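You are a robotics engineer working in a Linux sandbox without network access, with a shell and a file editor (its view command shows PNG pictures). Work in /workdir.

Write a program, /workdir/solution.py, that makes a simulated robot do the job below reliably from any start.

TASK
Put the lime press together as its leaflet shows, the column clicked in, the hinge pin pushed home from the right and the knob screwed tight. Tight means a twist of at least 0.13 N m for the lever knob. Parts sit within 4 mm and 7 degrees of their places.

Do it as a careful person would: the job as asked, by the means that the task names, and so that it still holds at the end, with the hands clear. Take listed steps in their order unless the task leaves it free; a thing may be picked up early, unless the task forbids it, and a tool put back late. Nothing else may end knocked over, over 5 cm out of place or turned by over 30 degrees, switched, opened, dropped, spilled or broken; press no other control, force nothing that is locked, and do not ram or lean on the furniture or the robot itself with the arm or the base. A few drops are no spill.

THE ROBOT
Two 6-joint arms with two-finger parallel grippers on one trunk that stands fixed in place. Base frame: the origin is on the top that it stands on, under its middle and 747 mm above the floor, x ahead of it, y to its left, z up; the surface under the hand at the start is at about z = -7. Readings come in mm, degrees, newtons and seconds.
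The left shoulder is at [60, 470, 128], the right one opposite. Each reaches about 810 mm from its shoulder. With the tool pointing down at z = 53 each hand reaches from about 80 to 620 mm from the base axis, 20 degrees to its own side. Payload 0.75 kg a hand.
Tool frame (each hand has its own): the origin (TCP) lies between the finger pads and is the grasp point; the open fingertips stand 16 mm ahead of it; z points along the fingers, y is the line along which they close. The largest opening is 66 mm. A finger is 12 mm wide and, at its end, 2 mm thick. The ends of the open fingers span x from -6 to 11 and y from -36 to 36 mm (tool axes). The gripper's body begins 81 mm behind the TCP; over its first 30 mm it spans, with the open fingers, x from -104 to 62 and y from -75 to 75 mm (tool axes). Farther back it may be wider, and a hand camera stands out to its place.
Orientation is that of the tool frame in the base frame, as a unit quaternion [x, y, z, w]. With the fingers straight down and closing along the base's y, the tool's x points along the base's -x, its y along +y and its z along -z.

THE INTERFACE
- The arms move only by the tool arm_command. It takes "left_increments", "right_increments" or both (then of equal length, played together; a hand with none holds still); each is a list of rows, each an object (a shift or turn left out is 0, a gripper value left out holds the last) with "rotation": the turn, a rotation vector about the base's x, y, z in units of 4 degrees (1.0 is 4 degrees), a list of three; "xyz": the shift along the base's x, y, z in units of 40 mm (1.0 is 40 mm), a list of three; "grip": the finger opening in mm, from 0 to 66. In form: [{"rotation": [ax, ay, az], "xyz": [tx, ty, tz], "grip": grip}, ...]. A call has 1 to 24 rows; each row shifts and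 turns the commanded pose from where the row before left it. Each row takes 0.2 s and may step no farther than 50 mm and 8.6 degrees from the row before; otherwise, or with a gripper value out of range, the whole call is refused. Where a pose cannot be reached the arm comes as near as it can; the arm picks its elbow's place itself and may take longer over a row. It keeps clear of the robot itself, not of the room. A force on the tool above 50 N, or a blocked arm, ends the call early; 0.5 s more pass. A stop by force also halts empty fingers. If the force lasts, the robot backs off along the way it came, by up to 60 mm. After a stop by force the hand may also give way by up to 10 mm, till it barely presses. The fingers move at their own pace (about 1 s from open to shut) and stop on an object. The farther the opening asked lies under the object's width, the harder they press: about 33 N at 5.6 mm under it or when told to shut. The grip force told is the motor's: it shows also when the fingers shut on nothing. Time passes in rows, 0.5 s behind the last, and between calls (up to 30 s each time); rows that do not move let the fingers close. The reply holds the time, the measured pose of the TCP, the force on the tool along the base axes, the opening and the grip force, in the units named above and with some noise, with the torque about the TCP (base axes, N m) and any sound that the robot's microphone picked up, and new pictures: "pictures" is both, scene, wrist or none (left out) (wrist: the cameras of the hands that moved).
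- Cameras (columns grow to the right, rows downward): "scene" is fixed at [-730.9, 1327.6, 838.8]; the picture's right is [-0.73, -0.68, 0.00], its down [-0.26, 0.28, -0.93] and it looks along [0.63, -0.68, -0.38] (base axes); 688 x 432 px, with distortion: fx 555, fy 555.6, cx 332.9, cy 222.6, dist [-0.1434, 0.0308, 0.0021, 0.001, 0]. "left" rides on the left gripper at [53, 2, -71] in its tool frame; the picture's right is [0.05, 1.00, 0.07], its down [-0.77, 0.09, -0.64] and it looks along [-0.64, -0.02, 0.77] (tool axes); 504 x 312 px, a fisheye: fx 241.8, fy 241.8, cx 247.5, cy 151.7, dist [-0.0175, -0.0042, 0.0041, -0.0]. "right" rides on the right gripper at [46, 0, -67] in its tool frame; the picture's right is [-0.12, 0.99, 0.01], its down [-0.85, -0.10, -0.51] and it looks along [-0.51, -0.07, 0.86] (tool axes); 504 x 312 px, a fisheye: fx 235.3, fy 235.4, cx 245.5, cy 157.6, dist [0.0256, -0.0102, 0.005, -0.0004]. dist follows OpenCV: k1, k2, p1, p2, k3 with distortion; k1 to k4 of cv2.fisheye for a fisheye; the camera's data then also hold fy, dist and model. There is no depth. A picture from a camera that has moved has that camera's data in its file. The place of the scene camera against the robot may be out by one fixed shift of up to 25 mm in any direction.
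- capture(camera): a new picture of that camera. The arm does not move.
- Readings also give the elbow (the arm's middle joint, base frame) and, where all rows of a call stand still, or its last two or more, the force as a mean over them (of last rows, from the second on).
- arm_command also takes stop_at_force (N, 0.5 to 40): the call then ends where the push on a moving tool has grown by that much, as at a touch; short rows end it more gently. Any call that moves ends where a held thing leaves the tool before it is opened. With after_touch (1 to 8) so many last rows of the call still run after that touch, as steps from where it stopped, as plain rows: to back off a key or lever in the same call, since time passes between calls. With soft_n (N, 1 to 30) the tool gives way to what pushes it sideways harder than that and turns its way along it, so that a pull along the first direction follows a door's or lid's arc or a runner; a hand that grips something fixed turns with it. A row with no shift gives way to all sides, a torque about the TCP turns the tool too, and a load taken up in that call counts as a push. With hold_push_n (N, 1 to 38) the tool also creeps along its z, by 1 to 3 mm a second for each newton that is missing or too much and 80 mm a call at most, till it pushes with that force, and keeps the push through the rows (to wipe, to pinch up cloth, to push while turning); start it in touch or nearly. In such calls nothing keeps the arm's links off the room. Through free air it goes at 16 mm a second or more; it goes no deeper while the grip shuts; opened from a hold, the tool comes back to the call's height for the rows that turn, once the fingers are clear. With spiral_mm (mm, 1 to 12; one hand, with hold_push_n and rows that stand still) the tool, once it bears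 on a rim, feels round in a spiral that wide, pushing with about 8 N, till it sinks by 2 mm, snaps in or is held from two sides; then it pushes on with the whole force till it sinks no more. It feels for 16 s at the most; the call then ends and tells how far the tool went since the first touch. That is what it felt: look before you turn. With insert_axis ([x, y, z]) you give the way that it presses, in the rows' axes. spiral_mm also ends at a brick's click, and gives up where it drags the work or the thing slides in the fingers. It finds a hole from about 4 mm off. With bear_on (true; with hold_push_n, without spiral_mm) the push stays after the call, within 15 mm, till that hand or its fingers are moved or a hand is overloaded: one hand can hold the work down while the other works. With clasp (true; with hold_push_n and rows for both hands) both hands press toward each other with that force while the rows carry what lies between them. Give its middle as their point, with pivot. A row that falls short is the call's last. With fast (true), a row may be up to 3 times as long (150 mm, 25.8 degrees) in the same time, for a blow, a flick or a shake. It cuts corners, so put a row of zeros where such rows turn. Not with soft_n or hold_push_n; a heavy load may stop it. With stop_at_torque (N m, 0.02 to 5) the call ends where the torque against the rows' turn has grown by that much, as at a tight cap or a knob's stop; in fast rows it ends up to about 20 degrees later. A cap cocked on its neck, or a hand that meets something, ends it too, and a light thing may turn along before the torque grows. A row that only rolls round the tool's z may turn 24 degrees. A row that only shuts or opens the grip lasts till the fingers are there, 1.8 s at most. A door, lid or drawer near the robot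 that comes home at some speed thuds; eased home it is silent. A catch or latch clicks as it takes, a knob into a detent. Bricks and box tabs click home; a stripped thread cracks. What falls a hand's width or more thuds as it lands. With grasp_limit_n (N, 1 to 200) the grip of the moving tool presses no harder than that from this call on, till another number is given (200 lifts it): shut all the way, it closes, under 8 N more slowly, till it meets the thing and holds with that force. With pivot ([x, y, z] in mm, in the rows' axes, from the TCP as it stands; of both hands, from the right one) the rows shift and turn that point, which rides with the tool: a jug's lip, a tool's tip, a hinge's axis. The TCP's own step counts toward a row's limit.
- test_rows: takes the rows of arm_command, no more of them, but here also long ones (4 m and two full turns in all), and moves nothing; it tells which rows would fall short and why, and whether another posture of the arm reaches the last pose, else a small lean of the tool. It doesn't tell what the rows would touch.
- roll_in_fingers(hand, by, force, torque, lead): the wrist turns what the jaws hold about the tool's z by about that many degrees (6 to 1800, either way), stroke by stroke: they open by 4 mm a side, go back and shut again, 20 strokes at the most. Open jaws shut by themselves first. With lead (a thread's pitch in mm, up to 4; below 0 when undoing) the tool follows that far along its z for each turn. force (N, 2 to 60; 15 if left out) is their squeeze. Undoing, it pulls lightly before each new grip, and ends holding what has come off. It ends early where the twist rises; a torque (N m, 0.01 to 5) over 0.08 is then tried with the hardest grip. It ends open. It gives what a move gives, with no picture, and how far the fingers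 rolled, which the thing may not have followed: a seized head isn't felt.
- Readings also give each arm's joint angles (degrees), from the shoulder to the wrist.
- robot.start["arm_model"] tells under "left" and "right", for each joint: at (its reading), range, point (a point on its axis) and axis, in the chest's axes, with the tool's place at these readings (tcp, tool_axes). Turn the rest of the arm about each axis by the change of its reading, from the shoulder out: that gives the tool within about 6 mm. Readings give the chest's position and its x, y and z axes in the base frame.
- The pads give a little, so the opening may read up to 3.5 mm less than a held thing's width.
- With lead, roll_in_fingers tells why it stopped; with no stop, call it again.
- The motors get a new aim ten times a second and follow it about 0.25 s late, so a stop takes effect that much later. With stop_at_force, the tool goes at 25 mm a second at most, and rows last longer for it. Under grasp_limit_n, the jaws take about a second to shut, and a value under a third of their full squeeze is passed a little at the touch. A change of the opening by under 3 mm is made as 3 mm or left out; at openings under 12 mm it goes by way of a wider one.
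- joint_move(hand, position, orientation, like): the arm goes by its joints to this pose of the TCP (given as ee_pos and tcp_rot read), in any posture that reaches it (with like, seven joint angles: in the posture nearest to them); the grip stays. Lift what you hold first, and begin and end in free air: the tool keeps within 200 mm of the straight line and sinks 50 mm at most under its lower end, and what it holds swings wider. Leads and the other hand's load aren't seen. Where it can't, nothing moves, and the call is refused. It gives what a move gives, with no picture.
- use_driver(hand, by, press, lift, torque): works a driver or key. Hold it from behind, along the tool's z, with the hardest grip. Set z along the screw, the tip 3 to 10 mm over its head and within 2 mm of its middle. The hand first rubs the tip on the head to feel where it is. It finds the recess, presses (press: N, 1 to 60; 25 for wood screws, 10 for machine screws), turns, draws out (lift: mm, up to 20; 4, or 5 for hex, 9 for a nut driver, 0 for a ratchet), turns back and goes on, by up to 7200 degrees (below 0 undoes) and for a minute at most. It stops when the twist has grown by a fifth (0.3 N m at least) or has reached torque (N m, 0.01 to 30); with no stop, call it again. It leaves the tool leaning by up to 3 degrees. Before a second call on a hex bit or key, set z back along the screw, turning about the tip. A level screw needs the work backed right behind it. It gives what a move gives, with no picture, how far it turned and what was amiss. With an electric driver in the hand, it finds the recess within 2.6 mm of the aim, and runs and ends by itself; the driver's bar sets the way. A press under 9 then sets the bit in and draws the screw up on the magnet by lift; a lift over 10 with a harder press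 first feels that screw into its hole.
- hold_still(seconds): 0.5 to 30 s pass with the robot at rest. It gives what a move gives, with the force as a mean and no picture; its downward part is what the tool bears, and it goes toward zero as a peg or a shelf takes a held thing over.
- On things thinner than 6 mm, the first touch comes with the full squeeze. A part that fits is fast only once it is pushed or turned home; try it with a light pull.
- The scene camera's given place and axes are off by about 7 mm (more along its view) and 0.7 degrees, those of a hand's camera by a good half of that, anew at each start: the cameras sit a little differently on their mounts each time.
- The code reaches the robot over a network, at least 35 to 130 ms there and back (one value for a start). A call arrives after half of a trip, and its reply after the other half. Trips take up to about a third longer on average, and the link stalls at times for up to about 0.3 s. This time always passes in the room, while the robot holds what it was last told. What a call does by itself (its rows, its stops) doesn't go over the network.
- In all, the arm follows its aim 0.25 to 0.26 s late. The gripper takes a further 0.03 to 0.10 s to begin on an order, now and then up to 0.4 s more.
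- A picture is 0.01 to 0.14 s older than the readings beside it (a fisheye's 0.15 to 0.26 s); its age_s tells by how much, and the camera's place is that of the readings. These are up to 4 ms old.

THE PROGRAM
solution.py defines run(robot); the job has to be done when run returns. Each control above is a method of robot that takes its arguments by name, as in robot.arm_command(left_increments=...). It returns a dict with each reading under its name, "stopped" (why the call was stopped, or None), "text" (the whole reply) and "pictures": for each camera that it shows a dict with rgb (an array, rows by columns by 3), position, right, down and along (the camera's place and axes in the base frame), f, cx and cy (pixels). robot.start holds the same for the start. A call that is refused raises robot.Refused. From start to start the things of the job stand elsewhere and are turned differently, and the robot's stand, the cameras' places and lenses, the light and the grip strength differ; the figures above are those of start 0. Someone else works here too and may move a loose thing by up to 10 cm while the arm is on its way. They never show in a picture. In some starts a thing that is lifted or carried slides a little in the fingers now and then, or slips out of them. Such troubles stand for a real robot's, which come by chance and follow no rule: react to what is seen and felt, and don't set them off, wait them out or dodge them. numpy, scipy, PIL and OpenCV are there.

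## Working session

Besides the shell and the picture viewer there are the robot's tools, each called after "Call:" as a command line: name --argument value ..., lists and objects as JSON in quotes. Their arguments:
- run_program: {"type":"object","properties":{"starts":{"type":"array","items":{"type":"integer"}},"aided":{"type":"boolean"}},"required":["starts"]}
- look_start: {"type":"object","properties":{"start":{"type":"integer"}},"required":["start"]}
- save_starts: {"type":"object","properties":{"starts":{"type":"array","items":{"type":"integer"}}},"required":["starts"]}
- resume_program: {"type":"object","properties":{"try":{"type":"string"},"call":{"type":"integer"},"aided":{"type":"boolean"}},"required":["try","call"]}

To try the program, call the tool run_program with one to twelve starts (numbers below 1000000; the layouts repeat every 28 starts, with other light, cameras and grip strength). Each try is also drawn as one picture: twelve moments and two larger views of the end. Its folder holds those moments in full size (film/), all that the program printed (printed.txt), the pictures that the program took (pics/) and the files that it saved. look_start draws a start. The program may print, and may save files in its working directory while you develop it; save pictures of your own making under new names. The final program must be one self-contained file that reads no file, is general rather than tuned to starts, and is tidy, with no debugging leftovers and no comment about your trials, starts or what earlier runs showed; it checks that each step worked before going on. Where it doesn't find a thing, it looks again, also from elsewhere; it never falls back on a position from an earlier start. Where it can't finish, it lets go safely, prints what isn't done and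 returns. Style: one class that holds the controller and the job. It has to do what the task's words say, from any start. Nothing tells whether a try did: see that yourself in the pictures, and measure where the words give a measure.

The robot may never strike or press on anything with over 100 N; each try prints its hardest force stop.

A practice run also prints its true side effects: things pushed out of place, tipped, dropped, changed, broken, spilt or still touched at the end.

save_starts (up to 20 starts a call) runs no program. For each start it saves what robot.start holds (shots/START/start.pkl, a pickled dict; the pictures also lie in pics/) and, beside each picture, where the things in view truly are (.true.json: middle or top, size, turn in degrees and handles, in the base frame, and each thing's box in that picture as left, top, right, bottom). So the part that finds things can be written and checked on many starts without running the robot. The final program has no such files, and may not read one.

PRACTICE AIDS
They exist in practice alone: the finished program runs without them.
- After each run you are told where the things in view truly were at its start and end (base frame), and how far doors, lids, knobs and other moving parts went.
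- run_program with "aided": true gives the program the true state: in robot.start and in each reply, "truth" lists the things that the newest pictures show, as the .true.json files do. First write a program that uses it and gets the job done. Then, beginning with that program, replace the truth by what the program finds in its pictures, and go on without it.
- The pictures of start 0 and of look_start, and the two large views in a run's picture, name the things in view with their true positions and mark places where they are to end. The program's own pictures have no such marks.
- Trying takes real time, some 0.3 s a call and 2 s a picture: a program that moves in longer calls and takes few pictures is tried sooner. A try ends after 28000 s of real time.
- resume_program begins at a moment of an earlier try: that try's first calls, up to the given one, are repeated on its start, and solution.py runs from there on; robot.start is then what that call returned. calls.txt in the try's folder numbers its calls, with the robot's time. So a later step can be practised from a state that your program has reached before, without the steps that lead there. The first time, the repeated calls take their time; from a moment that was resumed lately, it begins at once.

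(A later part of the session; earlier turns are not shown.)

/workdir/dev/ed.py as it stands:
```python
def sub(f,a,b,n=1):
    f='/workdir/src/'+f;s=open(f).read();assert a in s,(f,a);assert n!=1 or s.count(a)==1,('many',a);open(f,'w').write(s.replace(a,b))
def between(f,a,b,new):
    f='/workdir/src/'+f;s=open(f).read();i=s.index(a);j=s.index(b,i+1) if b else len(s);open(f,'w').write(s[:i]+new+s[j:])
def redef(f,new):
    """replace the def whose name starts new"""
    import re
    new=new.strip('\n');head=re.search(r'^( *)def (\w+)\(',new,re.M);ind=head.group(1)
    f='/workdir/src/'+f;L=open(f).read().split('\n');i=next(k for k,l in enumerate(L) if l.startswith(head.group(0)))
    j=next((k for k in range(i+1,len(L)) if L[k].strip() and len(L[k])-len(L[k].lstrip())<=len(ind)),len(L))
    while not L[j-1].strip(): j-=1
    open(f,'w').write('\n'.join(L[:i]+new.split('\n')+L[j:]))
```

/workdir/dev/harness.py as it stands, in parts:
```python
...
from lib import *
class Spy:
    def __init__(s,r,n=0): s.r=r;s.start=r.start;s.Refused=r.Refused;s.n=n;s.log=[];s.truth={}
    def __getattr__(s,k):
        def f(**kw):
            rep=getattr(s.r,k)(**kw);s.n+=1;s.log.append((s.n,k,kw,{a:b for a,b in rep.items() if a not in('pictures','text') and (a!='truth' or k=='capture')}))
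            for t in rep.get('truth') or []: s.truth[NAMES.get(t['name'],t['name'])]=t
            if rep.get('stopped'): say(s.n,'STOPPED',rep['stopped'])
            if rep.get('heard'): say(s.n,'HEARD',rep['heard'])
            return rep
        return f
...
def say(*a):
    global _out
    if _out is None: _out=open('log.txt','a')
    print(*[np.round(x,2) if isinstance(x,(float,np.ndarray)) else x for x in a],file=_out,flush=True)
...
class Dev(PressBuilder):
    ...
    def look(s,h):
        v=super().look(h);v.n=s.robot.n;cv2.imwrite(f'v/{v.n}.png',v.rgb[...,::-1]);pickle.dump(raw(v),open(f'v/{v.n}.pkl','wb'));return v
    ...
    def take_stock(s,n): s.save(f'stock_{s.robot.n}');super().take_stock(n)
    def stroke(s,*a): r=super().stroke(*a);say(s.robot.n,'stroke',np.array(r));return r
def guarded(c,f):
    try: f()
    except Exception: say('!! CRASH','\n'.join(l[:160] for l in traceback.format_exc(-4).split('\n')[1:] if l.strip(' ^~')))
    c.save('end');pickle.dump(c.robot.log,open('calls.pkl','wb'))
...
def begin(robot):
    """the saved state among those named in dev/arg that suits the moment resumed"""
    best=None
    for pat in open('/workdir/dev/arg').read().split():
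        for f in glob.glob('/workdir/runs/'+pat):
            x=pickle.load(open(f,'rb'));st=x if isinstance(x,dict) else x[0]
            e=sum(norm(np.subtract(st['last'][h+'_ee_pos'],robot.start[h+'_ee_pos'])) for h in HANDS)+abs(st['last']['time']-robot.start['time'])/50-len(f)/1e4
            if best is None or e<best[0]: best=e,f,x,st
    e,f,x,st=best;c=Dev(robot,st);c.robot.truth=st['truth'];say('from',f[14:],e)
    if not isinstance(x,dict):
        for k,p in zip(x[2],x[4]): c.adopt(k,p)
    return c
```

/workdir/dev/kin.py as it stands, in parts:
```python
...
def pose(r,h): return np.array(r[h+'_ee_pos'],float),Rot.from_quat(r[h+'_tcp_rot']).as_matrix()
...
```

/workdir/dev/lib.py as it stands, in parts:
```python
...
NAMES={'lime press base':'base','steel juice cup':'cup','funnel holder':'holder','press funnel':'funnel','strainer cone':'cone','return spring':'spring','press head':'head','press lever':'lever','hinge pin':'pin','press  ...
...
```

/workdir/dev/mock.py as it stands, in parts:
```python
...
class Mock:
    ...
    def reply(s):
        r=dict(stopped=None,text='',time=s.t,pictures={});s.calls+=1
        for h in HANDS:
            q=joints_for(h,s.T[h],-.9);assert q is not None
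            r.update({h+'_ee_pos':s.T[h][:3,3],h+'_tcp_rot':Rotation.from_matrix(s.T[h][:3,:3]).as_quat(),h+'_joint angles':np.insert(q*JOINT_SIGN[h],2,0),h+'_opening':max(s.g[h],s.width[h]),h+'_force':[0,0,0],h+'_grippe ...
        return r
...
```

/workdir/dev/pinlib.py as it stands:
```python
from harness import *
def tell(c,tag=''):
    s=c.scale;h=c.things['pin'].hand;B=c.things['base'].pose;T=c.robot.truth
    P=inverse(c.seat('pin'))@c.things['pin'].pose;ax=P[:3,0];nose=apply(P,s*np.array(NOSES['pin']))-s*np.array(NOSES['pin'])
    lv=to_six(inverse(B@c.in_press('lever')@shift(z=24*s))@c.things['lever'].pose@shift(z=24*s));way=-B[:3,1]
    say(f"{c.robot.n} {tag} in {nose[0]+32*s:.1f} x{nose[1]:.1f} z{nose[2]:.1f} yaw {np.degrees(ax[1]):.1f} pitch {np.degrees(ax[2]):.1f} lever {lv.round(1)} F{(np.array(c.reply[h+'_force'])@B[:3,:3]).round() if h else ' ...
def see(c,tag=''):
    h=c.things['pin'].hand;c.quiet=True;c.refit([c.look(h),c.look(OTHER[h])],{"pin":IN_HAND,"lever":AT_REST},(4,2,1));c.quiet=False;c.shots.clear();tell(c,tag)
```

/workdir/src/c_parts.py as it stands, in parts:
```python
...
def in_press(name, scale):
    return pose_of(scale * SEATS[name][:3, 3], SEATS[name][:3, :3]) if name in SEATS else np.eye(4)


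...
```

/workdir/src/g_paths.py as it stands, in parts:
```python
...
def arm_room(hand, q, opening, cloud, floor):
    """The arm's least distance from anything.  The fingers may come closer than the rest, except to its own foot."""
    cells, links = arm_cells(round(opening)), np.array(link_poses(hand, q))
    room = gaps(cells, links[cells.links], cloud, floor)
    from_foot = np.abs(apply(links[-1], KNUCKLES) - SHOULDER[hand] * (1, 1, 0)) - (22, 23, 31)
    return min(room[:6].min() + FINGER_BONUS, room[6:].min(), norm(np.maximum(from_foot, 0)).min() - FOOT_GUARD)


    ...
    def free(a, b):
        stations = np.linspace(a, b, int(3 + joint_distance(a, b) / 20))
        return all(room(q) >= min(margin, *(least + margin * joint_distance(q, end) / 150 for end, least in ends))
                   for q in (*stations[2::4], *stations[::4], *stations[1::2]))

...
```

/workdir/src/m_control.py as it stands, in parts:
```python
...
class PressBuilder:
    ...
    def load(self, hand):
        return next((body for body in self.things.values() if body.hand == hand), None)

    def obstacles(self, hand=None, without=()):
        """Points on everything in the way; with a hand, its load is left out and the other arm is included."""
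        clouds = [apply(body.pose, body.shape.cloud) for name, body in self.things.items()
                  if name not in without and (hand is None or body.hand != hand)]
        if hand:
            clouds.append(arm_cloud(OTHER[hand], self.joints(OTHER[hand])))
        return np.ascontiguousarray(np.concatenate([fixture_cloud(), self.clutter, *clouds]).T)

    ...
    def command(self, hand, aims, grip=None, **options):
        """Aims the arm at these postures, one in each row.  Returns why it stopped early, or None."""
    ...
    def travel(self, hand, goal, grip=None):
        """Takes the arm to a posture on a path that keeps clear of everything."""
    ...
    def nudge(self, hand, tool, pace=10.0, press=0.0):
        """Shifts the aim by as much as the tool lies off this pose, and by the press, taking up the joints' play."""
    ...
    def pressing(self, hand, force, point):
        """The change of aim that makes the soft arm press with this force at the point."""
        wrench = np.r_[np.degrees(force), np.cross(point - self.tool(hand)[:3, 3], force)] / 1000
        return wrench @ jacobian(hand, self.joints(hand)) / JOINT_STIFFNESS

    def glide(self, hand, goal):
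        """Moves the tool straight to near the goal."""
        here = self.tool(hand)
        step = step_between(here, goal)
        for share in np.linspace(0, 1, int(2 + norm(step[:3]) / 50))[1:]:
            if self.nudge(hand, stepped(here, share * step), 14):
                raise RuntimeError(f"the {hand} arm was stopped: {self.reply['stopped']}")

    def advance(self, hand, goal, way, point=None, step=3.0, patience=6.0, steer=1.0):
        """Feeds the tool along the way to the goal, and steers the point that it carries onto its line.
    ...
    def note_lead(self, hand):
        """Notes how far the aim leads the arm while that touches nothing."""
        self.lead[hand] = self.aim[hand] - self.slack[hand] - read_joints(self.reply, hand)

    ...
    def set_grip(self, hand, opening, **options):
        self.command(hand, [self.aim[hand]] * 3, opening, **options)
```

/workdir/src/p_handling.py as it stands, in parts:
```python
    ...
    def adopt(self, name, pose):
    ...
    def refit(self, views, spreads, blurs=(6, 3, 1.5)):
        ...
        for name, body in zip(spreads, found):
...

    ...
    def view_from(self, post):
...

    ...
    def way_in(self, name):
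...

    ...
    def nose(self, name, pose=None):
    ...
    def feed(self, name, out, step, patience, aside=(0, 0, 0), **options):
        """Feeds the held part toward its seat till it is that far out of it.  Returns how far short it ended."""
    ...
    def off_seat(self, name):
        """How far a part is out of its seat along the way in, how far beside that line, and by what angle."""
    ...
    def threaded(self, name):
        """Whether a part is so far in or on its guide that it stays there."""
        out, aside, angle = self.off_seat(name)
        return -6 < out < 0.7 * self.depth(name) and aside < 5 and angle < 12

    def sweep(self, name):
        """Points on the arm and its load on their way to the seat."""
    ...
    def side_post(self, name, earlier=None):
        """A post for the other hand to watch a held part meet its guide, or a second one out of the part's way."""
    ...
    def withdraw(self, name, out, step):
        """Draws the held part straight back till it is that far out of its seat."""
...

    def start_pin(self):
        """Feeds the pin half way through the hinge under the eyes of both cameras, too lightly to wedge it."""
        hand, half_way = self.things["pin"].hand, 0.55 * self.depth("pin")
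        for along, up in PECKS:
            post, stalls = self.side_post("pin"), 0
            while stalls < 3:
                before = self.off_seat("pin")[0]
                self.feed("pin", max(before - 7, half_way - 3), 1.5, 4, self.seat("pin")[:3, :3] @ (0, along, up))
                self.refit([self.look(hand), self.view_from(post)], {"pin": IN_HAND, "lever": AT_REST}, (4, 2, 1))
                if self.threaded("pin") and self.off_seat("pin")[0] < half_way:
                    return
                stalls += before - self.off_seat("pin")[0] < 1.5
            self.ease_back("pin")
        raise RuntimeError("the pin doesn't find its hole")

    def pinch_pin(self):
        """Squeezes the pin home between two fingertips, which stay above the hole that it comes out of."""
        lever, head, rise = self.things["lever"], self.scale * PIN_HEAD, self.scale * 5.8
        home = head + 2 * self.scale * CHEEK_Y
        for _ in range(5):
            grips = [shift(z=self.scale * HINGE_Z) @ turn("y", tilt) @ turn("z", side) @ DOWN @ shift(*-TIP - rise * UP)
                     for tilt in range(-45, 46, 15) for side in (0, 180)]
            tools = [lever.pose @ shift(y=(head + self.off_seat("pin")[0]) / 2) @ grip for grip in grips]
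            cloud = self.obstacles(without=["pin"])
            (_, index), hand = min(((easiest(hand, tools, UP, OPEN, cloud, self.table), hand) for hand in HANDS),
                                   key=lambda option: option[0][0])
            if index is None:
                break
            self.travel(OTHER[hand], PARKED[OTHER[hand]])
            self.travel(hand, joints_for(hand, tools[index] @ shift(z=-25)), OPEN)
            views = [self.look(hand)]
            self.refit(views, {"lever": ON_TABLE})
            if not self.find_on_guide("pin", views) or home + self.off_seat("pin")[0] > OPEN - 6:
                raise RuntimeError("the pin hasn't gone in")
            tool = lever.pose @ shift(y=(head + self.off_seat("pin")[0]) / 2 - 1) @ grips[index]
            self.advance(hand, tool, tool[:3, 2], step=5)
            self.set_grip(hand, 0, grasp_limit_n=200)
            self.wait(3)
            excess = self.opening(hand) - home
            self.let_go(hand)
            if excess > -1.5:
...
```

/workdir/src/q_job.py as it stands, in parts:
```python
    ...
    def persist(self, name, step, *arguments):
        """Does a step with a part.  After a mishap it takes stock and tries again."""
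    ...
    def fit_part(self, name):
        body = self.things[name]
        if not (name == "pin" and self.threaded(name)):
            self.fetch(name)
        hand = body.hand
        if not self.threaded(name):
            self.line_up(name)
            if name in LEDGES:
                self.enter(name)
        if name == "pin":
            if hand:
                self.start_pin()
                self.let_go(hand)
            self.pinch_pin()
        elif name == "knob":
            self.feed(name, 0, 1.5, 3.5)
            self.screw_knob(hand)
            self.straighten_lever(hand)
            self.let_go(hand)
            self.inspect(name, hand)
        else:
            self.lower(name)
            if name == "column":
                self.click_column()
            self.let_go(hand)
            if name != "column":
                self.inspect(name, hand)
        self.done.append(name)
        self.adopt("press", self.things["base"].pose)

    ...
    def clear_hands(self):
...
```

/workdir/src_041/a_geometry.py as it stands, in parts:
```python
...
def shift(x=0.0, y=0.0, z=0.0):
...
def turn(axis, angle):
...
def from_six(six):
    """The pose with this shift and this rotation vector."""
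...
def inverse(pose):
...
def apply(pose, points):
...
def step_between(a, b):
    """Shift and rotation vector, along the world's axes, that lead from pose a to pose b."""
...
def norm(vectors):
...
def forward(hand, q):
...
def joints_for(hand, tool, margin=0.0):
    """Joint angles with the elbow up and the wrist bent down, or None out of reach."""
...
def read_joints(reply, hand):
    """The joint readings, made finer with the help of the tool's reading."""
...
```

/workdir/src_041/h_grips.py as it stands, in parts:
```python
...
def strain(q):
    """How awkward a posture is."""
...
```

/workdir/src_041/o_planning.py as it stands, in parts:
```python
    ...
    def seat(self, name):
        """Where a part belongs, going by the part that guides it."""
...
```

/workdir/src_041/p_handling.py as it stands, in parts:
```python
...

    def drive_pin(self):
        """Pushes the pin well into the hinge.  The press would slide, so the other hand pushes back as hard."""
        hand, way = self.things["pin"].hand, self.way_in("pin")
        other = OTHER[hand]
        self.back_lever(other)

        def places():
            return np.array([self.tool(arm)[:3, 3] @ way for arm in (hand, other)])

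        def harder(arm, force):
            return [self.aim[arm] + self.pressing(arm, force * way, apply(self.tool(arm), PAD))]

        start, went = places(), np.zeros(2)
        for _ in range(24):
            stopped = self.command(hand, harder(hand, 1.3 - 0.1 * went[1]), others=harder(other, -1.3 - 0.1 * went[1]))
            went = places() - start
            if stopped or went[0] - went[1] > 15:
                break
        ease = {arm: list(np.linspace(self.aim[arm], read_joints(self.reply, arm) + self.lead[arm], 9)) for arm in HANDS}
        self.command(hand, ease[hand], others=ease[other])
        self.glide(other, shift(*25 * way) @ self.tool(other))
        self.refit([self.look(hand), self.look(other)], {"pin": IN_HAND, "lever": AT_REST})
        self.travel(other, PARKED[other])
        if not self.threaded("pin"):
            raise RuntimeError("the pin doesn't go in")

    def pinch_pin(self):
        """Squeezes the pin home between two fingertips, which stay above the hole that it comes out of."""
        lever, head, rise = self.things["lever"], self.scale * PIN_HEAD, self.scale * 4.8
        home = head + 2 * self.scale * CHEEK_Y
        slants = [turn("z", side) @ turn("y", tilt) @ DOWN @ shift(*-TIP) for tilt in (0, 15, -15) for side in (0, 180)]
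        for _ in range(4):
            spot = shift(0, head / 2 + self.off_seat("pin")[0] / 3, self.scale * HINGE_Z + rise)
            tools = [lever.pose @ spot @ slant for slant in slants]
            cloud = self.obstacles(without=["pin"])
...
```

```bash
cd /workdir/dev && python3 - <<'EOF'
s=open('harness.py').read()
s=s.replace("        def f(**kw):\n","        def f(**kw):\n            if len(s.log)>=BUDGET[0] or os.path.exists('/workdir/dev/STOP'): raise KeyError('budget')\n")
s=s.replace("class Spy:","BUDGET=[1500]\nclass Spy:")
s=s.replace("e,f,x,st=best;","e,f,x,st=best;BUDGET[0]=min(BUDGET[0],400);")
open('harness.py','w').write(s)
EOF
sed -i 's/ print}.$/ print}'"'"' | head -${H:-70}/' lg; tail -1 lg | tail -c 80
cat > t20.py <<'EOF'
from pinlib import *
import pinlib
pinlib.say=print
for a in sys.argv[1:]:
    r,*N=a.split(':')
    for n in N:
        f=sorted(glob.glob(f'/workdir/runs/{r}/v/m*.pkl'),key=lambda f:(abs(int(os.path.basename(f)[1:5])-int(n)),-len(f)))[0]
        st,V,sp,_,poses=pickle.load(open(f,'rb'));c=Dev(None,st);c.robot=Record(n=st['n'],truth=st['truth'])
        for k,p in zip(sp,poses): c.adopt(k,p)
        tell(c,r[-2:]);T=st['truth'];print('    ',[(k,T[k]['centre'],T[k]['yaw'],T[k].get('tilt')) for k in('pin','lever','column')])
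EOF
python3 t20.py 045_start35:774:801:945:972 045_start34:771:798 045_start33:711:742 045_start31:826:852
```

```text
n=$1; if (n+0>=a && n+0<=b && ($1!="==" || $2=="end")) print}' | head -${H:-70}
774 35 in 3.6 x-0.5 z-0.0 yaw -0.1 pitch -0.3 lever [-0.3  0.3  0.2 -0.   1.2  0.2] F[8. 6. 3.] true in 3 col [313.0, -11.0]
     [('pin', [345.0, -12.0, 210.0], -1.0, 27), ('lever', [309.0, -84.0, 209.0], -3.0, 1), ('column', [313.0, -11.0, 136.0], -2.0, 0)]
801 35 in 7.9 x-0.9 z1.0 yaw -0.1 pitch -2.0 lever [-0.2  1.   1.4 -2.4  1.8  0.4] F[-4. -4. -4.] true in 7 col [313.0, -11.0]
     [('pin', [341.0, -11.0, 211.0], -1.0, 26), ('lever', [311.0, -84.0, 210.0], -2.0, 4), ('column', [313.0, -11.0, 136.0], -2.0, 0)]
943 35 in -0.3 x-0.4 z0.3 yaw 1.3 pitch 2.8 lever [ 0.1  1.2  0.4  0.9  1.3 -1.4] F[-9.  6.  2.] true in -3 col [344.0, -11.0]
     [('pin', [380.0, -22.0, 212.0], -17.0, 20), ('lever', [321.0, -81.0, 209.0], -18.0, 1), ('column', [344.0, -11.0, 136.0], -15.0, 0)]
973 35 in 7.3 x1.6 z1.2 yaw -1.7 pitch -1.4 lever [-0.9 -0.1  0.  -2.3  1.3  1.4] F[-6.  2.  2.] true in 6 col [344.0, -11.0]
     [('pin', [371.0, -20.0, 211.0], -19.0, 21), ('lever', [325.0, -82.0, 210.0], -15.0, 4), ('column', [344.0, -11.0, 136.0], -15.0, 0)]
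771 34 in 3.6 x-1.2 z1.4 yaw -1.4 pitch 3.2 lever [-1.3  0.3  0.7  0.1  0.9  0.4] F[-1.  1. -2.] true in 4 col [289.0, 33.0]
     [('pin', [318.0, 41.0, 203.0], 14.0, 18), ('lever', [306.0, -37.0, 203.0], 14.0, 1), ('column', [289.0, 33.0, 131.0], 14.0, 0)]
798 34 in 10.7 x0.3 z1.4 yaw -0.5 pitch 3.2 lever [-1.6  1.3  1.3  1.3  1.9 -0.9] F[4. 0. 1.] true in 5 col [289.0, 33.0]
     [('pin', [317.0, 39.0, 204.0], 13.0, 17), ('lever', [305.0, -37.0, 203.0], 13.0, 2), ('column', [289.0, 33.0, 131.0], 14.0, 0)]
708 33 in -3.2 x0.1 z-2.5 yaw -0.9 pitch 0.6 lever [-0.1 -0.4  0.2  0.8  1.2  0.2] F[-2.  8. -2.] true in -4 col [207.0, -155.0]
     [('pin', [214.0, -119.0, 193.0], 79.0, 51), ('lever', [274.0, -167.0, 194.0], 79.0, 1), ('column', [207.0, -155.0, 126.0], 80.0, 0)]
743 33 in 14.0 x-1.7 z2.2 yaw -4.7 pitch 3.7 lever [-0.9 -2.4  0.5  0.8  1.3  1.2] F[ 0. -0. -2.] true in 13 col [206.0, -157.0]
     [('pin', [209.0, -138.0, 195.0], 78.0, 52), ('lever', [274.0, -168.0, 194.0], 80.0, 1), ('column', [206.0, -157.0, 126.0], 81.0, 0)]
822 31 in -1.9 x0.1 z-1.0 yaw 0.1 pitch 0.3 lever [-0.   0.3  0.3  0.5  1.1  0.1] F[ 3.  6. -4.] true in -3 col [259.0, -59.0]
     [('pin', [252.0, -96.0, 207.0], -99.0, 13), ('lever', [186.0, -47.0, 206.0], -99.0, 1), ('column', [259.0, -59.0, 134.0], 81.0, 0)]
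853 31 in 19.4 x0.3 z2.2 yaw 2.1 pitch 2.8 lever [ 0.3  5.9  0.   0.5  1.  -2.1] F[-2. -2. -1.] true in 18 col [258.0, -65.0]
     [('pin', [255.0, -81.0, 208.0], -100.0, 14), ('lever', [186.0, -51.0, 206.0], -102.0, 1), ('column', [258.0, -65.0, 134.0], 78.0, 0)]
```

```bash
cd /workdir && grep -h HEARD runs/045_start{42,30,32}/log.txt | cut -c1-80; cd dev; cat > /tmp/e.py <<'EOF'
from ed import *
f='p_handling.py'
sub(f,'    def pinch_pin','''    def back_press(self, hand):
        """Sets the shut fingers against the head's collar across from the pin, where they leave the lever free."""
        way, options = self.way_in("pin"), []
        cloud = np.concatenate([self.obstacles(hand, ["head", "column", "pin"]), self.sweep("pin")[1].T], axis=1)
        spot = self.things["head"].pose @ shift(*self.scale * np.array([0, -14.75, 22]))
        for side, tilt, roll in itertools.product(range(15, 166, 25), (45, 60, 72, 82), range(0, 360, 45)):
            slant = turn("z", side) @ turn("y", -tilt) @ DOWN @ turn("z", roll)
            tool = spot @ slant @ shift(*-TIP)
            q = joints_for(hand, tool, 8)
            if slant[1, 2] > 0.45 and strain(q) < 12:
                squeeze = max(12 - arm_room(hand, q, 0, cloud, self.table), 0) / 2
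                options.append((strain(q) + squeeze ** 2 - 3 * slant[1, 2] - slant[2, 0], tool))
        if not options:
            raise RuntimeError("no hand can back the press")
        tool = min(options, key=lambda option: option[0])[1]
        self.set_grip(hand, 0)
        self.travel(hand, joints_for(hand, shift(*18 * way) @ tool))
        self.advance(hand, shift(*2 * way) @ tool, -way, step=4, patience=10)
        self.note_lead(hand)

    def pinch_pin''')
EOF
PYTHONPATH=. python3 /tmp/e.py; cat >> pinlib.py <<'EOF'
def push(c,h):
    way=c.way_in('pin');r=c.tool(h)[:3,3]-SHOULDER[h];t=np.cross(UP,r);return -(c.reply[h+'_force']@t)/(way@t)
EOF
cd ..; cat > solution.py <<'EOF'
import sys; sys.path.insert(0,'/workdir/dev')
from pinlib import *
def run(robot):
    BUDGET[0]=90;c=begin(robot);h=c.things['pin'].hand;o=OTHER[h];way=c.way_in('pin');X=c.things['base'].pose[:3,0]
    def f():
        tell(c);c.back_press(o);T0={a:c.tool(a) for a in HANDS};say('back',np.round(inverse(c.things['base'].pose)[:3,:3]@c.tool(o)[:3,2],2))
        for k in range(12):
            for a,F in ((o,-1.2),(h,1.2)): c.command(a,[c.aim[a]+c.pressing(a,F*way,apply(c.tool(a),PAD))])
            d,e=(c.tool(a)[:3,3]-T0[a][:3,3] for a in(h,o));say(f"{(d-e)@way:.1f}(x{d@X:.1f} z{d[2]:.1f} b{e@way:.1f} F{push(c,h):.1f},{-push(c,o):.1f})")
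            if k%2: c.quiet=True;c.refit([c.look(h)],{"pin":(1,.25,.5,.2,.5,.2),"lever":AT_REST},(4,2,1));c.quiet=False;tell(c)
            if c.off_seat('pin')[0]<16 or c.reply['stopped']: break
    guarded(c,f)
EOF
echo "045_start35/v/m0774.pkl" > dev/arg
```

```text
119 HEARD snap
287 HEARD snap
255 HEARD snap
```

Call:
resume_program --try "045_start35" --call 774 --aided true

```text
start 35: the program ran to its end; ended at 1052 s after 45 calls; force stops 0; side effects: press head is still touched; press pin is still touched; picture: runs/054_start35/film.png
truly, at the start (base frame, mm): lime press base middle [349.0, -48.0, 39.0], turned -98.0 degrees; steel juice cup middle [201.0, -142.0, 20.0], turned 109.0 degrees; funnel holder middle [420.0, -200.0, 8.0], turned -83.0 degrees; press funnel middle [467.0, 222.0, 14.0], turned 89.0 degrees; strainer cone middle [71.0, -87.0, 13.0], turned 50.0 degrees; return spring middle [327.0, -360.0, 17.0], turned 38.0 degrees; press head middle [439.0, -304.0, 11.0], turned -93.0 degrees; press lever middle [510.0, 28.0, 20.0], turned -20.0 degrees; hinge pin middle [278.0, 271.0, 4.0], turned -10.0 degrees; press column middle [392.0, 196.0, 89.0], turned 99.0 degrees; lever knob middle [165.0, -13.0, 10.0], turned -137.0 degrees; press parts rack middle [323.0, 151.0, 15.0], turned -87.0 degrees; lime press leaflet middle [607.0, -357.0, 118.0], turned -89.0 degrees; green clay cup middle [318.0, 409.0, 20.0], turned -80.0 degrees
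truly, at the end (base frame, mm): lime press base middle [311.0, -61.0, 39.0], turned -3.0 degrees; steel juice cup middle [310.0, -86.0, 31.0], turned 61.0 degrees; funnel holder middle [311.0, -56.0, 95.0], turned -2.0 degrees; press funnel middle [310.0, -86.0, 85.0], turned 163.0 degrees; strainer cone middle [311.0, -85.0, 112.0], turned -3.0 degrees; return spring middle [313.0, -11.0, 131.0], turned 1.0 degrees; press head middle [312.0, -54.0, 169.0], turned -2.0 degrees; press lever middle [310.0, -84.0, 209.0], turned -2.0 degrees; hinge pin middle [334.0, -11.0, 211.0], turned -2.0 degrees; press column middle [313.0, -10.0, 136.0], turned -2.0 degrees; lever knob middle [165.0, -13.0, 10.0], turned -137.0 degrees; press parts rack middle [323.0, 151.0, 15.0], turned -86.0 degrees; green clay cup middle [318.0, 409.0, 20.0], turned -80.0 degrees
```

```bash
cd /workdir/dev; ./lg 054
```

```text
from 045_start35/v/m0774.pkl .62
774 in 3.6 x-.5 z-.0 yaw -.1 pitch -.3 lever [-.3 .3 .2 0 1.2 .2] F[7 7 3] true in 3 col [313.0, -11.0]
775 grip .0 25.8
783 adv .6 n6 [.5 -.2 .9] r0.7 F [0 -1 -2]
back [0 .95 -.31]
1.1(x-.4 z-.1 b-1.0 F3.2,1.5)
1.1(x-.4 z-.0 b-1.0 F4.6,4.8)
789 in 3.0 x-1.0 z0.3 yaw -.2 pitch -1.4 lever [0 -.7 .1 -1.1 1.1 .5] F[1 6 -2] true in 3 col [313.0, -10.0]
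1.2(x-.8 z0.1 b-1.0 F5.5,6.5)
1.1(x-1.3 z0.3 b-1.0 F8.9,6.3)
795 in 2.8 x-1.1 z0.6 yaw -.2 pitch -1.6 lever [-.7 -.7 .5 -1.5 1.5 .6] F[8 15 3] true in 3 col [313.0, -10.0]
1.2(x-1.3 z0.2 b-1.1 F10.5,10.2)
1.1(x-1.5 z0.2 b-1.1 F11.7,13.9)
801 in 2.9 x-1.4 z0.6 yaw .1 pitch -1.4 lever [-.6 -.6 .5 -1.5 1.5 .6] F[7 16 2] true in 3 col [313.0, -10.0]
1.2(x-1.7 z0.2 b-1.0 F14.8,13.2)
4.2(x-1.2 z0.7 b-1.2 F13.3,17.3)
807 in 5.9 x-1.2 z1.8 yaw -.3 pitch -.5 lever [-.8 -.6 .3 -.9 1.4 .7] F[1 14 -6] true in 7 col [313.0, -10.0]
4.3(x-1.3 z1.0 b-1.1 F15.3,17.3)
5.2(x-1.0 z1.0 b-1.2 F16.7,20.3)
813 in 7.0 x-.8 z1.5 yaw -.1 pitch -.8 lever [-1 -.5 .7 -1.1 1.5 .5] F[3 20 -2] true in 7 col [313.0, -10.0]
814 STOPPED stopped in row 1 (right hand): the arm was blocked (hand on something outside); the commanded pose is now the measured one
10.9(x1.0 z0.3 b-.8 F2.5,-.5)
11.0(x0.9 z0.2 b-.9 F5.8,3.2)
819 in 13.4 x-.4 z1.0 yaw -1.2 pitch -.2 lever [-.5 -.2 .3 -.5 1.4 .4] F[7 10 7] true in 14 col [313.0, -10.0]
== end call 819 t 1052.2 cpu 3
```

```bash
cd /workdir/dev && cat > pins.py <<'EOF'
from harness import *
for d in sorted(sum([glob.glob(f'/workdir/runs/{a}*') for a in sys.argv[1:]],[])):
    if not os.path.exists(d+'/calls.pkl'): continue
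    L=pickle.load(open(d+'/calls.pkl','rb'));T={};run=[]
    for i,(n,k,kw,r) in enumerate(L):
        for t in r.get('truth') or []: T[NAMES.get(t['name'],t['name'])]=t
        both='left_increments' in kw and 'right_increments' in kw and len(kw['left_increments'])==1
        if both and 'pin' in T:
            if not run:
                first=L[i-1][3];h='left' if first['left_opening']>5 else 'right';way=-turn('z',T['base']['yaw']-90)[:3,1]
                head=f"{os.path.basename(d)} s{T['base']['size'][1]/160:.2f} {h[0]} roll {T['pin'].get('tilt')}: "
                if T['lever']['centre'][2]<100: break
            p=[(np.array(r[a+'_ee_pos'])-first[a+'_ee_pos'])@way for a in (h,OTHER[h])]
            def F(a):
                t=np.cross(UP,r[a+'_ee_pos']-SHOULDER[a]);return -(r[a+'_force']@t)/(way@t)
            run.append(f"{p[0]-p[1]:.0f}/{(F(h)-F(OTHER[h]))/2:.0f}"+'!'*bool(r['stopped']))
        elif run: print(head+' '.join(run[:14]));run=[]
EOF
python3 pins.py 02 03 04 2>&1 | tail -30
```

```text
041_start29 s0.96 l roll 35: 1/4 5/6 8/8 13/7 17/10
041_start37 s1.04 l roll 30: 2/2 3/5 6/6 12/8 18/10
041_start39 s1.00 l roll 38: -0/4 0/7 3/8 4/9 15/9
041_start40 s0.95 l roll 45: 4/2 7/3 16/3
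041_start42 s1.04 l roll 57: 2/3 4/4 9/5 12/7 15/10 17/11
045_start30 s1.02 l roll 41: 0/5 5/6 5/7 12/9 17/10
045_start31 s1.01 r roll 13: 1/3 1/4 1/5 4/5 4/10 5/10 5/12 6/17 16/15
045_start32 s1.04 l roll 18: -0/7 2/10 7/11 14/10 18/13
045_start33 s0.94 l roll 51: 1/2 2/3 2/2 2/4 2/9 3/12 8/11 8/19 8/17 9/18 9/23 10/21 15/23 15/29
045_start34 s1.00 l roll 18: 1/5 2/6 2/10 3/10 3/13 3/15 3/17 4/19 10/-1!
045_start35 s1.02 l roll 27: -0/4 -0/7 0/10 1/10 1/14 1/15 5/16 5/18 5/-0!
045_start35 s1.02 r roll 21: 1/2 1/3 1/8 2/8 2/11 2/11 3/13 5/15 5/-0!
045_start42 s1.04 l roll 48: 3/3 5/2 7/6 10/7 13/10 17/12
048_start34 s1.00 l roll 18: 1/6 3/6 5/9
```

```bash
cd /workdir; cat > solution.py <<'EOF'
import sys; sys.path.insert(0,'/workdir/dev')
from pinlib import *
def run(robot):
    BUDGET[0]=130;c=begin(robot);h=c.things['pin'].hand;o=OTHER[h];way=c.way_in('pin');X=c.things['base'].pose[:3,0]
    def f():
        c.back_press(o);T0={a:c.tool(a) for a in HANDS};N=shift(*c.nose('pin'))
        def rep(t):
            d,e=(apply(c.tool(a),PAD)-apply(T0[a],PAD) for a in(h,o));return f"{t}:{(d-e)@way:.1f}(x{d@X:.1f} z{d[2]:.1f} b{e@way:.1f} a{step_between(T0[h],c.tool(h))[3:]@way:.0f} F{push(c,h):.0f},{-push(c,o):.0f})"
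        for k in range(5):
            for a,F in ((o,-1.1),(h,1.3)): c.command(a,[c.aim[a]+c.pressing(a,F*way,apply(c.tool(a),PAD))])
        say(rep('go'))
        for k in range(10):
            out=[]
            for ang in np.array((0,5,10) if k==0 else (-5,0,5,10))*(-1)**k:
                goal=N@from_six(np.r_[0,0,0,ang*way])@inverse(N)@T0[h]
                goal=shift(*way*(step_between(goal@shift(*PAD),c.tool(h)@shift(*PAD))[:3]@way))@goal
                c.nudge(h,goal);out.append(rep(ang))
            say(*out[-3::2])
            c.quiet=True;c.refit([c.look(h)],{"pin":(1,.25,.5,.2,.5,.2),"lever":AT_REST},(4,2,1));c.quiet=False;tell(c)
            if c.off_seat('pin')[0]<16 or c.reply['stopped']: break
    guarded(c,f)
EOF
```

```text
(no output)
```

Call:
resume_program --try "045_start35" --call 774 --aided true

```text
start 35: the program ran to its end; ended at 1085 s after 78 calls; force stops 0; side effects: press head is still touched; press pin is still touched; picture: runs/055_start35/film.png
truly, at the start (base frame, mm): lime press base middle [349.0, -48.0, 39.0], turned -98.0 degrees; steel juice cup middle [201.0, -142.0, 20.0], turned 109.0 degrees; funnel holder middle [420.0, -200.0, 8.0], turned -83.0 degrees; press funnel middle [467.0, 222.0, 14.0], turned 89.0 degrees; strainer cone middle [71.0, -87.0, 13.0], turned 50.0 degrees; return spring middle [327.0, -360.0, 17.0], turned 38.0 degrees; press head middle [439.0, -304.0, 11.0], turned -93.0 degrees; press lever middle [510.0, 28.0, 20.0], turned -20.0 degrees; hinge pin middle [278.0, 271.0, 4.0], turned -10.0 degrees; press column middle [392.0, 196.0, 89.0], turned 99.0 degrees; lever knob middle [165.0, -13.0, 10.0], turned -137.0 degrees; press parts rack middle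 [323.0, 151.0, 15.0], turned -87.0 degrees; lime press leaflet middle [607.0, -357.0, 118.0], turned -89.0 degrees; green clay cup middle [318.0, 409.0, 20.0], turned -80.0 degrees
truly, at the end (base frame, mm): lime press base middle [311.0, -61.0, 39.0], turned -2.0 degrees; steel juice cup middle [310.0, -86.0, 31.0], turned 61.0 degrees; funnel holder middle [311.0, -56.0, 95.0], turned -2.0 degrees; press funnel middle [311.0, -86.0, 84.0], turned 163.0 degrees; strainer cone middle [311.0, -85.0, 112.0], turned -2.0 degrees; return spring middle [313.0, -10.0, 131.0], turned 1.0 degrees; press head middle [312.0, -53.0, 169.0], turned -2.0 degrees; press lever middle [310.0, -83.0, 209.0], turned -2.0 degrees; hinge pin middle [337.0, -11.0, 211.0], turned -2.0 degrees; press column middle [313.0, -10.0, 136.0], turned -2.0 degrees; lever knob middle [165.0, -13.0, 10.0], turned -137.0 degrees; press parts rack middle [323.0, 151.0, 15.0], turned -86.0 degrees; green clay cup middle [318.0, 409.0, 20.0], turned -80.0 degrees
```

```bash
cd /workdir/dev; ./lg 055
```

```text
from 045_start35/v/m0774.pkl .6
775 grip .0 25.8
783 adv .9 n6 [.9 -.3 1.4] r0.3 F [1 2 -2]
go:1.7(x-.5 z-.1 b-1.6 a-0 F12,11)
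0:1.9(x-.6 z-.2 b-1.6 a-0 F10,11) 10:1.9(x-.5 z-.3 b-1.6 a10 F13,10)
798 in 3.0 x-.7 z0.4 yaw -.1 pitch -1.2 lever [-.4 -.7 -.2 -.9 1.2 .5] F[7 18 2] true in 3 col [313.0, -11.0]
0:2.2(x-.3 z1.6 b-1.7 a0 F8,12) -10:2.6(x1.1 z0.7 b-1.7 a-10 F9,12)
804 in 2.4 x-.9 z1.7 yaw -2.2 pitch -2.0 lever [1.6 -1.9 -.2 -1.6 1.4 2.4] F[-8 3 -1] true in 4 col [313.0, -11.0]
0:3.4(x0.5 z-.8 b-1.6 a0 F12,12) 10:4.3(x-.1 z-.8 b-1.6 a10 F10,12)
810 in 5.3 x-.5 z-.0 yaw .3 pitch -.9 lever [0 -.7 .4 -1.3 1.5 .5] F[10 18 1] true in 6 col [313.0, -10.0]
0:4.7(x-.8 z0.5 b-1.6 a-0 F8,11) -10:5.2(x-.3 z0.9 b-1.6 a-10 F9,11)
816 in 5.3 x-1.2 z1.5 yaw -1.9 pitch -1.7 lever [0 -1.5 .5 -1.7 1.6 1.9] F[-9 3 -3] true in 7 col [313.0, -10.0]
0:5.5(x0.2 z-1.1 b-1.7 a-0 F9,10) 10:6.1(x0.3 z-.9 b-1.7 a10 F11,10)
822 in 7.4 x-.3 z0.2 yaw -.5 pitch -.8 lever [-.6 -.1 .1 -1.1 1 .4] F[7 15 1] true in 8 col [313.0, -11.0]
0:6.4(x-.3 z0.8 b-1.7 a-0 F8,11) -10:6.9(x0.6 z0.7 b-1.7 a-10 F8,12)
828 in 5.9 x-1.6 z2.6 yaw -4.1 pitch -1.6 lever [1 -2.2 -.4 -1.8 .6 3.6] F[-9 3 -2] true in 8 col [313.0, -11.0]
0:7.3(x-.2 z-.1 b-1.7 a0 F10,13) 10:7.8(x-.0 z-.5 b-1.7 a10 F10,11)
834 in 8.7 x-.8 z1.2 yaw -.3 pitch -.5 lever [-.5 -.5 -.2 -.9 1.1 .5] F[6 15 3] true in 9 col [313.0, -11.0]
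0:8.1(x-.0 z0.3 b-1.7 a-0 F7,11) -10:8.2(x0.4 z0.4 b-1.7 a-10 F8,11)
840 in 9.9 x-.6 z1.0 yaw -1.0 pitch -.4 lever [-.2 .5 .8 -.7 1.6 .9] F[-8 2 -2] true in 10 col [313.0, -11.0]
0:8.9(x-.0 z-.5 b-1.7 a-0 F9,12) 10:9.0(x0.1 z-.3 b-1.7 a10 F10,13)
846 in 10.4 x-.6 z0.7 yaw -.8 pitch -.3 lever [-.9 .1 .3 -.7 1.2 .4] F[7 15 3] true in 11 col [313.0, -11.0]
0:9.6(x-.3 z0.1 b-1.7 a-0 F7,11) -10:9.8(x0.0 z0.3 b-1.7 a-10 F7,10)
852 in 10.4 x-1.1 z1.3 yaw -1.1 pitch -.5 lever [-.2 -.5 .4 -.9 1.4 .8] F[-8 1 -2] true in 11 col [313.0, -10.0]
== end call 852 t 1085.2 cpu 3
```

```bash
cd /workdir/dev && cat > /tmp/e.py <<'EOF'
from ed import *
f='p_handling.py'
redef(f,'''
    def start_pin(self):
        """Brings the pin's tip into the lever's hole, under the eyes of both cameras."""
        hand, depth, post = self.things["pin"].hand, self.depth("pin"), self.side_post("pin")
        for _ in range(5):
            for out, step in ((depth + 3, 2), (depth - 4, 1.5)):
                self.feed("pin", out, step, 6)
                views = [self.look(hand), self.view_from(post)]
                self.refit(views, {"press": ON_TABLE, "lever": AT_REST, "pin": IN_HAND}, (4, 2, 1))
            out, aside, _ = self.off_seat("pin")
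            if out < depth - 1.8 and aside < 2.5:
                return
            self.withdraw("pin", depth + 7, 2.5)
        raise RuntimeError("the pin doesn't find its hole")
''')
sub(f,'    def pinch_pin','''    def drive_pin(self):
        """Twists the tight pin half way through the hinge under a push, which the other hand answers.

        The lever follows the pin, so the pin is also what holds the lever's hole in line with the column's.
        """
        hand, way, nose = self.things["pin"].hand, self.way_in("pin"), shift(*self.nose("pin"))
        other, needed, depths = OTHER[hand], self.off_seat("pin")[0] - 0.5 * self.depth("pin"), [0.0, 0.0]
        in_line = shift(*step_between(self.seat("pin"), self.things["base"].pose @ self.in_press("pin"))[:3])
        starts = {arm: self.tool(arm) for arm in HANDS}

        def went(arm):
            return (apply(self.tool(arm), PAD) - apply(starts[arm], PAD)) @ way

        def lag(arm):
            return norm(forward(arm, self.aim[arm])[:3, 3] - self.reply[arm + "_ee_pos"])

        for count, angle in enumerate((0, 5, 10, 5, 0, -5, -10, -5) * 20):
            twisted = in_line @ nose @ from_six(np.r_[0, 0, 0, angle * way]) @ inverse(nose) @ starts[hand]
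            ahead = went(hand) + depths[-1] - depths[-2] - in_line[:3, 3] @ way
            stopped = self.nudge(hand, shift(*ahead * way) @ twisted)
            for arm, force in ((other, -0.7), (hand, 0.8)) if count < 10 and max(map(lag, HANDS)) < 45 else ():
                harder = self.pressing(arm, force * way, apply(self.tool(arm), PAD))
                stopped = stopped or self.command(arm, [self.aim[arm] + harder])
            depths.append(went(hand) - went(other))
            stalled = count > 40 and depths[-1] - depths[-33] < 0.7
            if stopped or stalled or abs(went(other)) > 12 or depths[-1] > needed:
                break
        for share in (1 / 5, 1 / 4, 1 / 3, 1 / 2, 1):
            for arm in HANDS:
                at_ease = read_joints(self.reply, arm) + self.lead[arm]
                self.command(arm, [self.aim[arm] + share * (at_ease - self.aim[arm])])
        self.glide(other, shift(*25 * way) @ self.tool(other))

    def pinch_pin''')
sub(f,'return -6 < out < 0.7 * self.depth(name) and','return -6 < out < (0.92 if name == "pin" else 0.7) * self.depth(name) and')
sub(f,'> OPEN - 6:','> OPEN - 4:')
f='q_job.py'
sub(f,'if not (name == "pin" and self.threaded(name)):','if not (name == "pin" and self.threaded(name) and self.off_seat(name)[0] < 0.62 * self.depth(name)):')
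sub(f,'''                self.start_pin()
''','''                self.start_pin()
                self.back_press(OTHER[hand])
                self.drive_pin()
''')
EOF
PYTHONPATH=. python3 /tmp/e.py; python3 - <<'EOF'
s=open('harness.py').read()
s=s.replace("    def stroke(s,*a)",'''    def drive_pin(s):
        h=s.things['pin'].hand;o=OTHER[h];k=len(s.robot.log);way=s.way_in('pin');f=s.reply;B=s.things['base'].pose
        say(s.robot.n,'drive',np.array(s.off_seat('pin')),'lever',(step_between(B@s.in_press('pin'),s.seat('pin'))[:3]@B[:3,:3]).round(1))
        try: super().drive_pin()
        finally:
            R=[r for n,_,kw,r in s.robot.log[k:]];w=lambda r,a:(np.array(r[a+'_ee_pos'])-f[a+'_ee_pos'])@way
            say(s.robot.n,'drove',*[f"{w(r,h)-w(r,o):.0f}/{-way@r[h+'_force']:.0f},{way@r[o+'_force']:.0f}" for r in R[:-10][::-max(3,len(R)//12)][::-1]],f'b{w(R[-2],o):.0f}')
    def stroke(s,*a)''')
open('harness.py','w').write(s)
EOF
cat > rest.py <<'EOF'
import sys; sys.path.insert(0,'/workdir/dev')
from harness import *
def run(robot):
    c=begin(robot)
    def f():
        for n in SEATS:
            if n not in c.done: c.persist(n,c.fit_part,n)
        c.clear_hands()
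    guarded(c,f)
EOF
cp rest.py ../solution.py;  echo "04[15]_*/state_pin_[0-9]*.pkl" > arg
```

```text
(no output)
```

Call:
resume_program --try "045_start33" --call 667 --aided true

```text
start 33: the program ran to its end; ended at 1358 s after 349 calls; force stops 0; side effects: none; picture: runs/056_start33/film.png
truly, at the start (base frame, mm): lime press base middle [400.0, -262.0, 36.0], turned 176.0 degrees; steel juice cup middle [119.0, -194.0, 19.0], turned 87.0 degrees; funnel holder middle [503.0, -73.0, 7.0], turned -27.0 degrees; press funnel middle [180.0, 32.0, 13.0], turned -166.0 degrees; strainer cone middle [149.0, -342.0, 12.0], turned 21.0 degrees; return spring middle [332.0, -425.0, 16.0], turned 101.0 degrees; press head middle [430.0, -470.0, 10.0], turned 25.0 degrees; press lever middle [326.0, -43.0, 18.0], turned 100.0 degrees; hinge pin middle [261.0, 136.0, 4.0], turned -9.0 degrees; press column middle [476.0, 135.0, 83.0], turned 98.0 degrees; lever knob middle [204.0, -45.0, 9.0], turned -150.0 degrees; blue clay cup middle [335.0, 459.0, 20.0], turned -139.0 degrees; green clay cup middle [342.0, 311.0, 20.0], turned -78.0 degrees; deck rest middle [380.0, 633.0, 1.0], turned -95.0 degrees; yellow clay cup middle [182.0, 387.0, 20.0], turned -137.0 degrees; tasting carrier leaflet middle [593.0, 675.0, 126.0], turned -90.0 degrees
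truly, at the end (base frame, mm): lime press base middle [253.0, -163.0, 36.0], turned 79.0 degrees; steel juice cup middle [276.0, -167.0, 29.0], turned 135.0 degrees; funnel holder middle [249.0, -163.0, 88.0], turned 79.0 degrees; press funnel middle [277.0, -169.0, 79.0], turned 139.0 degrees; strainer cone middle [276.0, -169.0, 104.0], turned -65.0 degrees; return spring middle [207.0, -154.0, 121.0], turned 167.0 degrees; press head middle [247.0, -162.0, 156.0], turned 79.0 degrees; press lever middle [274.0, -168.0, 194.0], turned 78.0 degrees; hinge pin middle [208.0, -151.0, 195.0], turned 79.0 degrees; press column middle [207.0, -155.0, 126.0], turned 79.0 degrees; lever knob middle [343.0, -182.0, 218.0], turned -108.0 degrees; blue clay cup middle [335.0, 459.0, 20.0], turned -139.0 degrees; green clay cup middle [342.0, 311.0, 20.0], turned -78.0 degrees; yellow clay cup middle [182.0, 387.0, 20.0], turned -137.0 degrees; deck rest middle [380.0, 633.0, 1.0], turned -95.0 degrees
```

```bash
cd /workdir/dev; ./lg 056
```

```text
from 045_start33/state_pin_667.pkl .56
667 # grasp pin left c2.9 [-6 0 19 0 170 0]
672 m1 pin s0.70/52 [-1 .3 -1 .1 .6 -1.8]
678 adv .5 n5 [-.4 .7 -.4] r0.2 F [1 -2 5]
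679 grip 15.4 32.4
682 m1 pin s0.69/43 [-.8 1 .6 -.2 0 -.2]
685 m1 pin s0.68/43 [0 .3 -.1 0 0 -.1]
690 m1 lever s0.61/285 [.1 -1.2 -2.1 1.6 1.2 -.1]
693 adv -.4 n2 [.8 .3 .3] r0.3 F [0 10 -3]
700 m1 pin s0.60/99 [.6 -.1 -1.2 0 1.5 .1]
700 m pin s0.60/100 [.2 0 -.3 0 .1 0] lever s0.62/501 [.1 -.2 -.2 0 0 .3]
700 m pin s0.60/99 [-.2 0 .2 0 .2 0] lever s0.61/500 [.1 -.5 -.2 0 -.1 -.1]
704 adv .9 n4 [-1.6 -.6 -.4] r0.3 F [0 7 -1]
709 m press s0.58/563 [.2 -2.6 -.9 0 .1 .1] lever s0.58/313 [-.1 -.3 .1 .5 0 -.1] pin s0.60/80 [.1 .2 -.1 0 0 0]
714 adv .9 n5 [-.3 -.8 -.6] r0.2 F [0 10 -3]
718 m press s0.55/573 [0 0 -.3 0 .1 0] lever s0.56/318 [-.1 .1 -.2 .2 -.1 .5] pin s0.61/72 [-.1 -.1 .1 0 -.3 .1]
719 grip .0 26.1
726 adv .2 n5 [.8 0 -.1] r0.4 F [-1 -2 -1]
726 drive [27.2 .88 .7] lever [-.7 .3 .6]
797 drove 1/11,3 2/-5,6 3/15,7 2/19,9 3/21,11 4/5,9 5/3,13 5/1,13 7/18,12 8/0,13 9/23,14 11/18,12 12/7,12 b-0
805 m lever s0.57/211 [-.3 1.1 -2.7 -.1 0 -.3]
805 m1 pin s0.62/49 [.2 3.1 -1.6 1.7 .1 1.2]
812 adv .8 n7 [-.2 -.3 -.8] r0.2 F [1 0 4]
813 grip 39.4 33.0
821 m lever s0.49/221 [2.1 .8 -.2 -.1 0 -.1]
821 m1 pin s0.62/39 [1.1 1.8 -.6 -1.3 .3 -2.1]
826 adv .9 n5 [-.1 -1.2 -.9] r0.2 F [1 0 2]
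827 grip 34.1 32.6
832 ## fitted pin 832
832 # grasp knob right c0.0 [0 0 25 0 180 0]
835 m1 knob s0.80/43 [.6 1.6 -1.2 .2 -.2 -.2]
842 adv -.8 n6 [-.1 -.1 .8] r0.3 F [0 2 2]
843 grip 28.8 32.8
846 m1 knob s0.81/44 [2.1 -.1 -1.9 -.1 .5 .1]
850 m1 knob s0.78/45 [0 -.1 .2 0 2.4 0]
855 m5 lever s0.55/453 [-1.2 1.7 2.6 .5 .3 -.3]
859 adv -1.5 n3 [1 -.8 1.5] r0.4 F [5 4 2]
866 m1 knob s0.75/85 [-.1 -.1 .1 0 .2 0]
866 m knob s0.76/85 [-.1 0 .2 0 .1 0] lever s0.56/607 [-.8 -1.1 1.8 -.1 -.1 .1]
866 m knob s0.76/85 [.2 0 -.3 0 .8 0] lever s0.57/603 [-.2 -.3 .3 -.8 -.1 .1]
875 adv .9 n9 [-.7 -.8 -.9] r0.5 F [6 4 13]
878 adv 7.2 n3 [-.6 .4 -7.2] r0.2 F [3 2 15]
880 grip 29.3 10.9
887 m knob s0.78/67 [.2 0 2.3 0 0 0]
890 m knob s0.79/66 [.1 .2 .4 0 0 0]
892 grip 29.5 8.5
900 stroke [.05 .04 .03 .04 .05 .08]
904 m knob s0.79/63 [.3 .5 -1 0 0 0]
905 grip 29.7 9.7
913 stroke [.02 .03 .03 -.01 -.01 .02]
917 m knob s0.77/63 [-.1 .6 -1.2 0 0 0]
918 grip 29.5 8.4
926 stroke [.01 .04 .01 .07 .04 .03]
930 m knob s0.79/63 [.1 .9 -.9 0 0 0]
933 m knob s0.80/64 [.5 -.2 .2 0 0 0]
934 grip 29.0 8.9
942 stroke [.05 .04 .04 -.01 .02 .01]
946 m knob s0.79/65 [.3 1.7 -1.1 0 0 0]
949 m knob s0.79/63 [-.2 .2 -.1 0 0 0]
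950 grip 29.0 9.1
958 stroke [.05 .04 .06 .02 0 .04]
962 m knob s0.80/63 [.1 -.4 -1.1 0 0 0]
963 grip 29.3 9.2
971 stroke [.02 .06 .02 0 .04 .03]
975 m knob s0.80/64 [.1 .2 -.9 0 0 0]
976 grip 29.5 9.4
984 stroke [.01 .04 .03 .03 .01 .29]
988 m knob s0.77/65 [-1.4 -4.3 -.7 0 0 0]
991 m knob s0.76/63 [.1 -.2 0 0 0 0]
993 grip 29.0 17.9
```

```bash
cd /workdir/dev && ./lg 056 993
```

```text
993 grip 29.0 17.9
997 stroke [.24 .43]
998 grip 29.5 7.6
1005 m2 press s0.53/958 [.7 .3 .4 .1 0 -.2]
1005 m5 lever s0.57/285 [-.2 -3.4 -1.8 -.5 -.1 -.9]
1014 m5 lever s0.55/364 [-1.7 3.4 -.1 -1.5 .3 .3]
1014 m1 knob s0.79/75 [2 -.8 .8 0 -.1 0]
1014 ## fitted knob 1014
== end call 1016 t 1357.8 cpu 14
```

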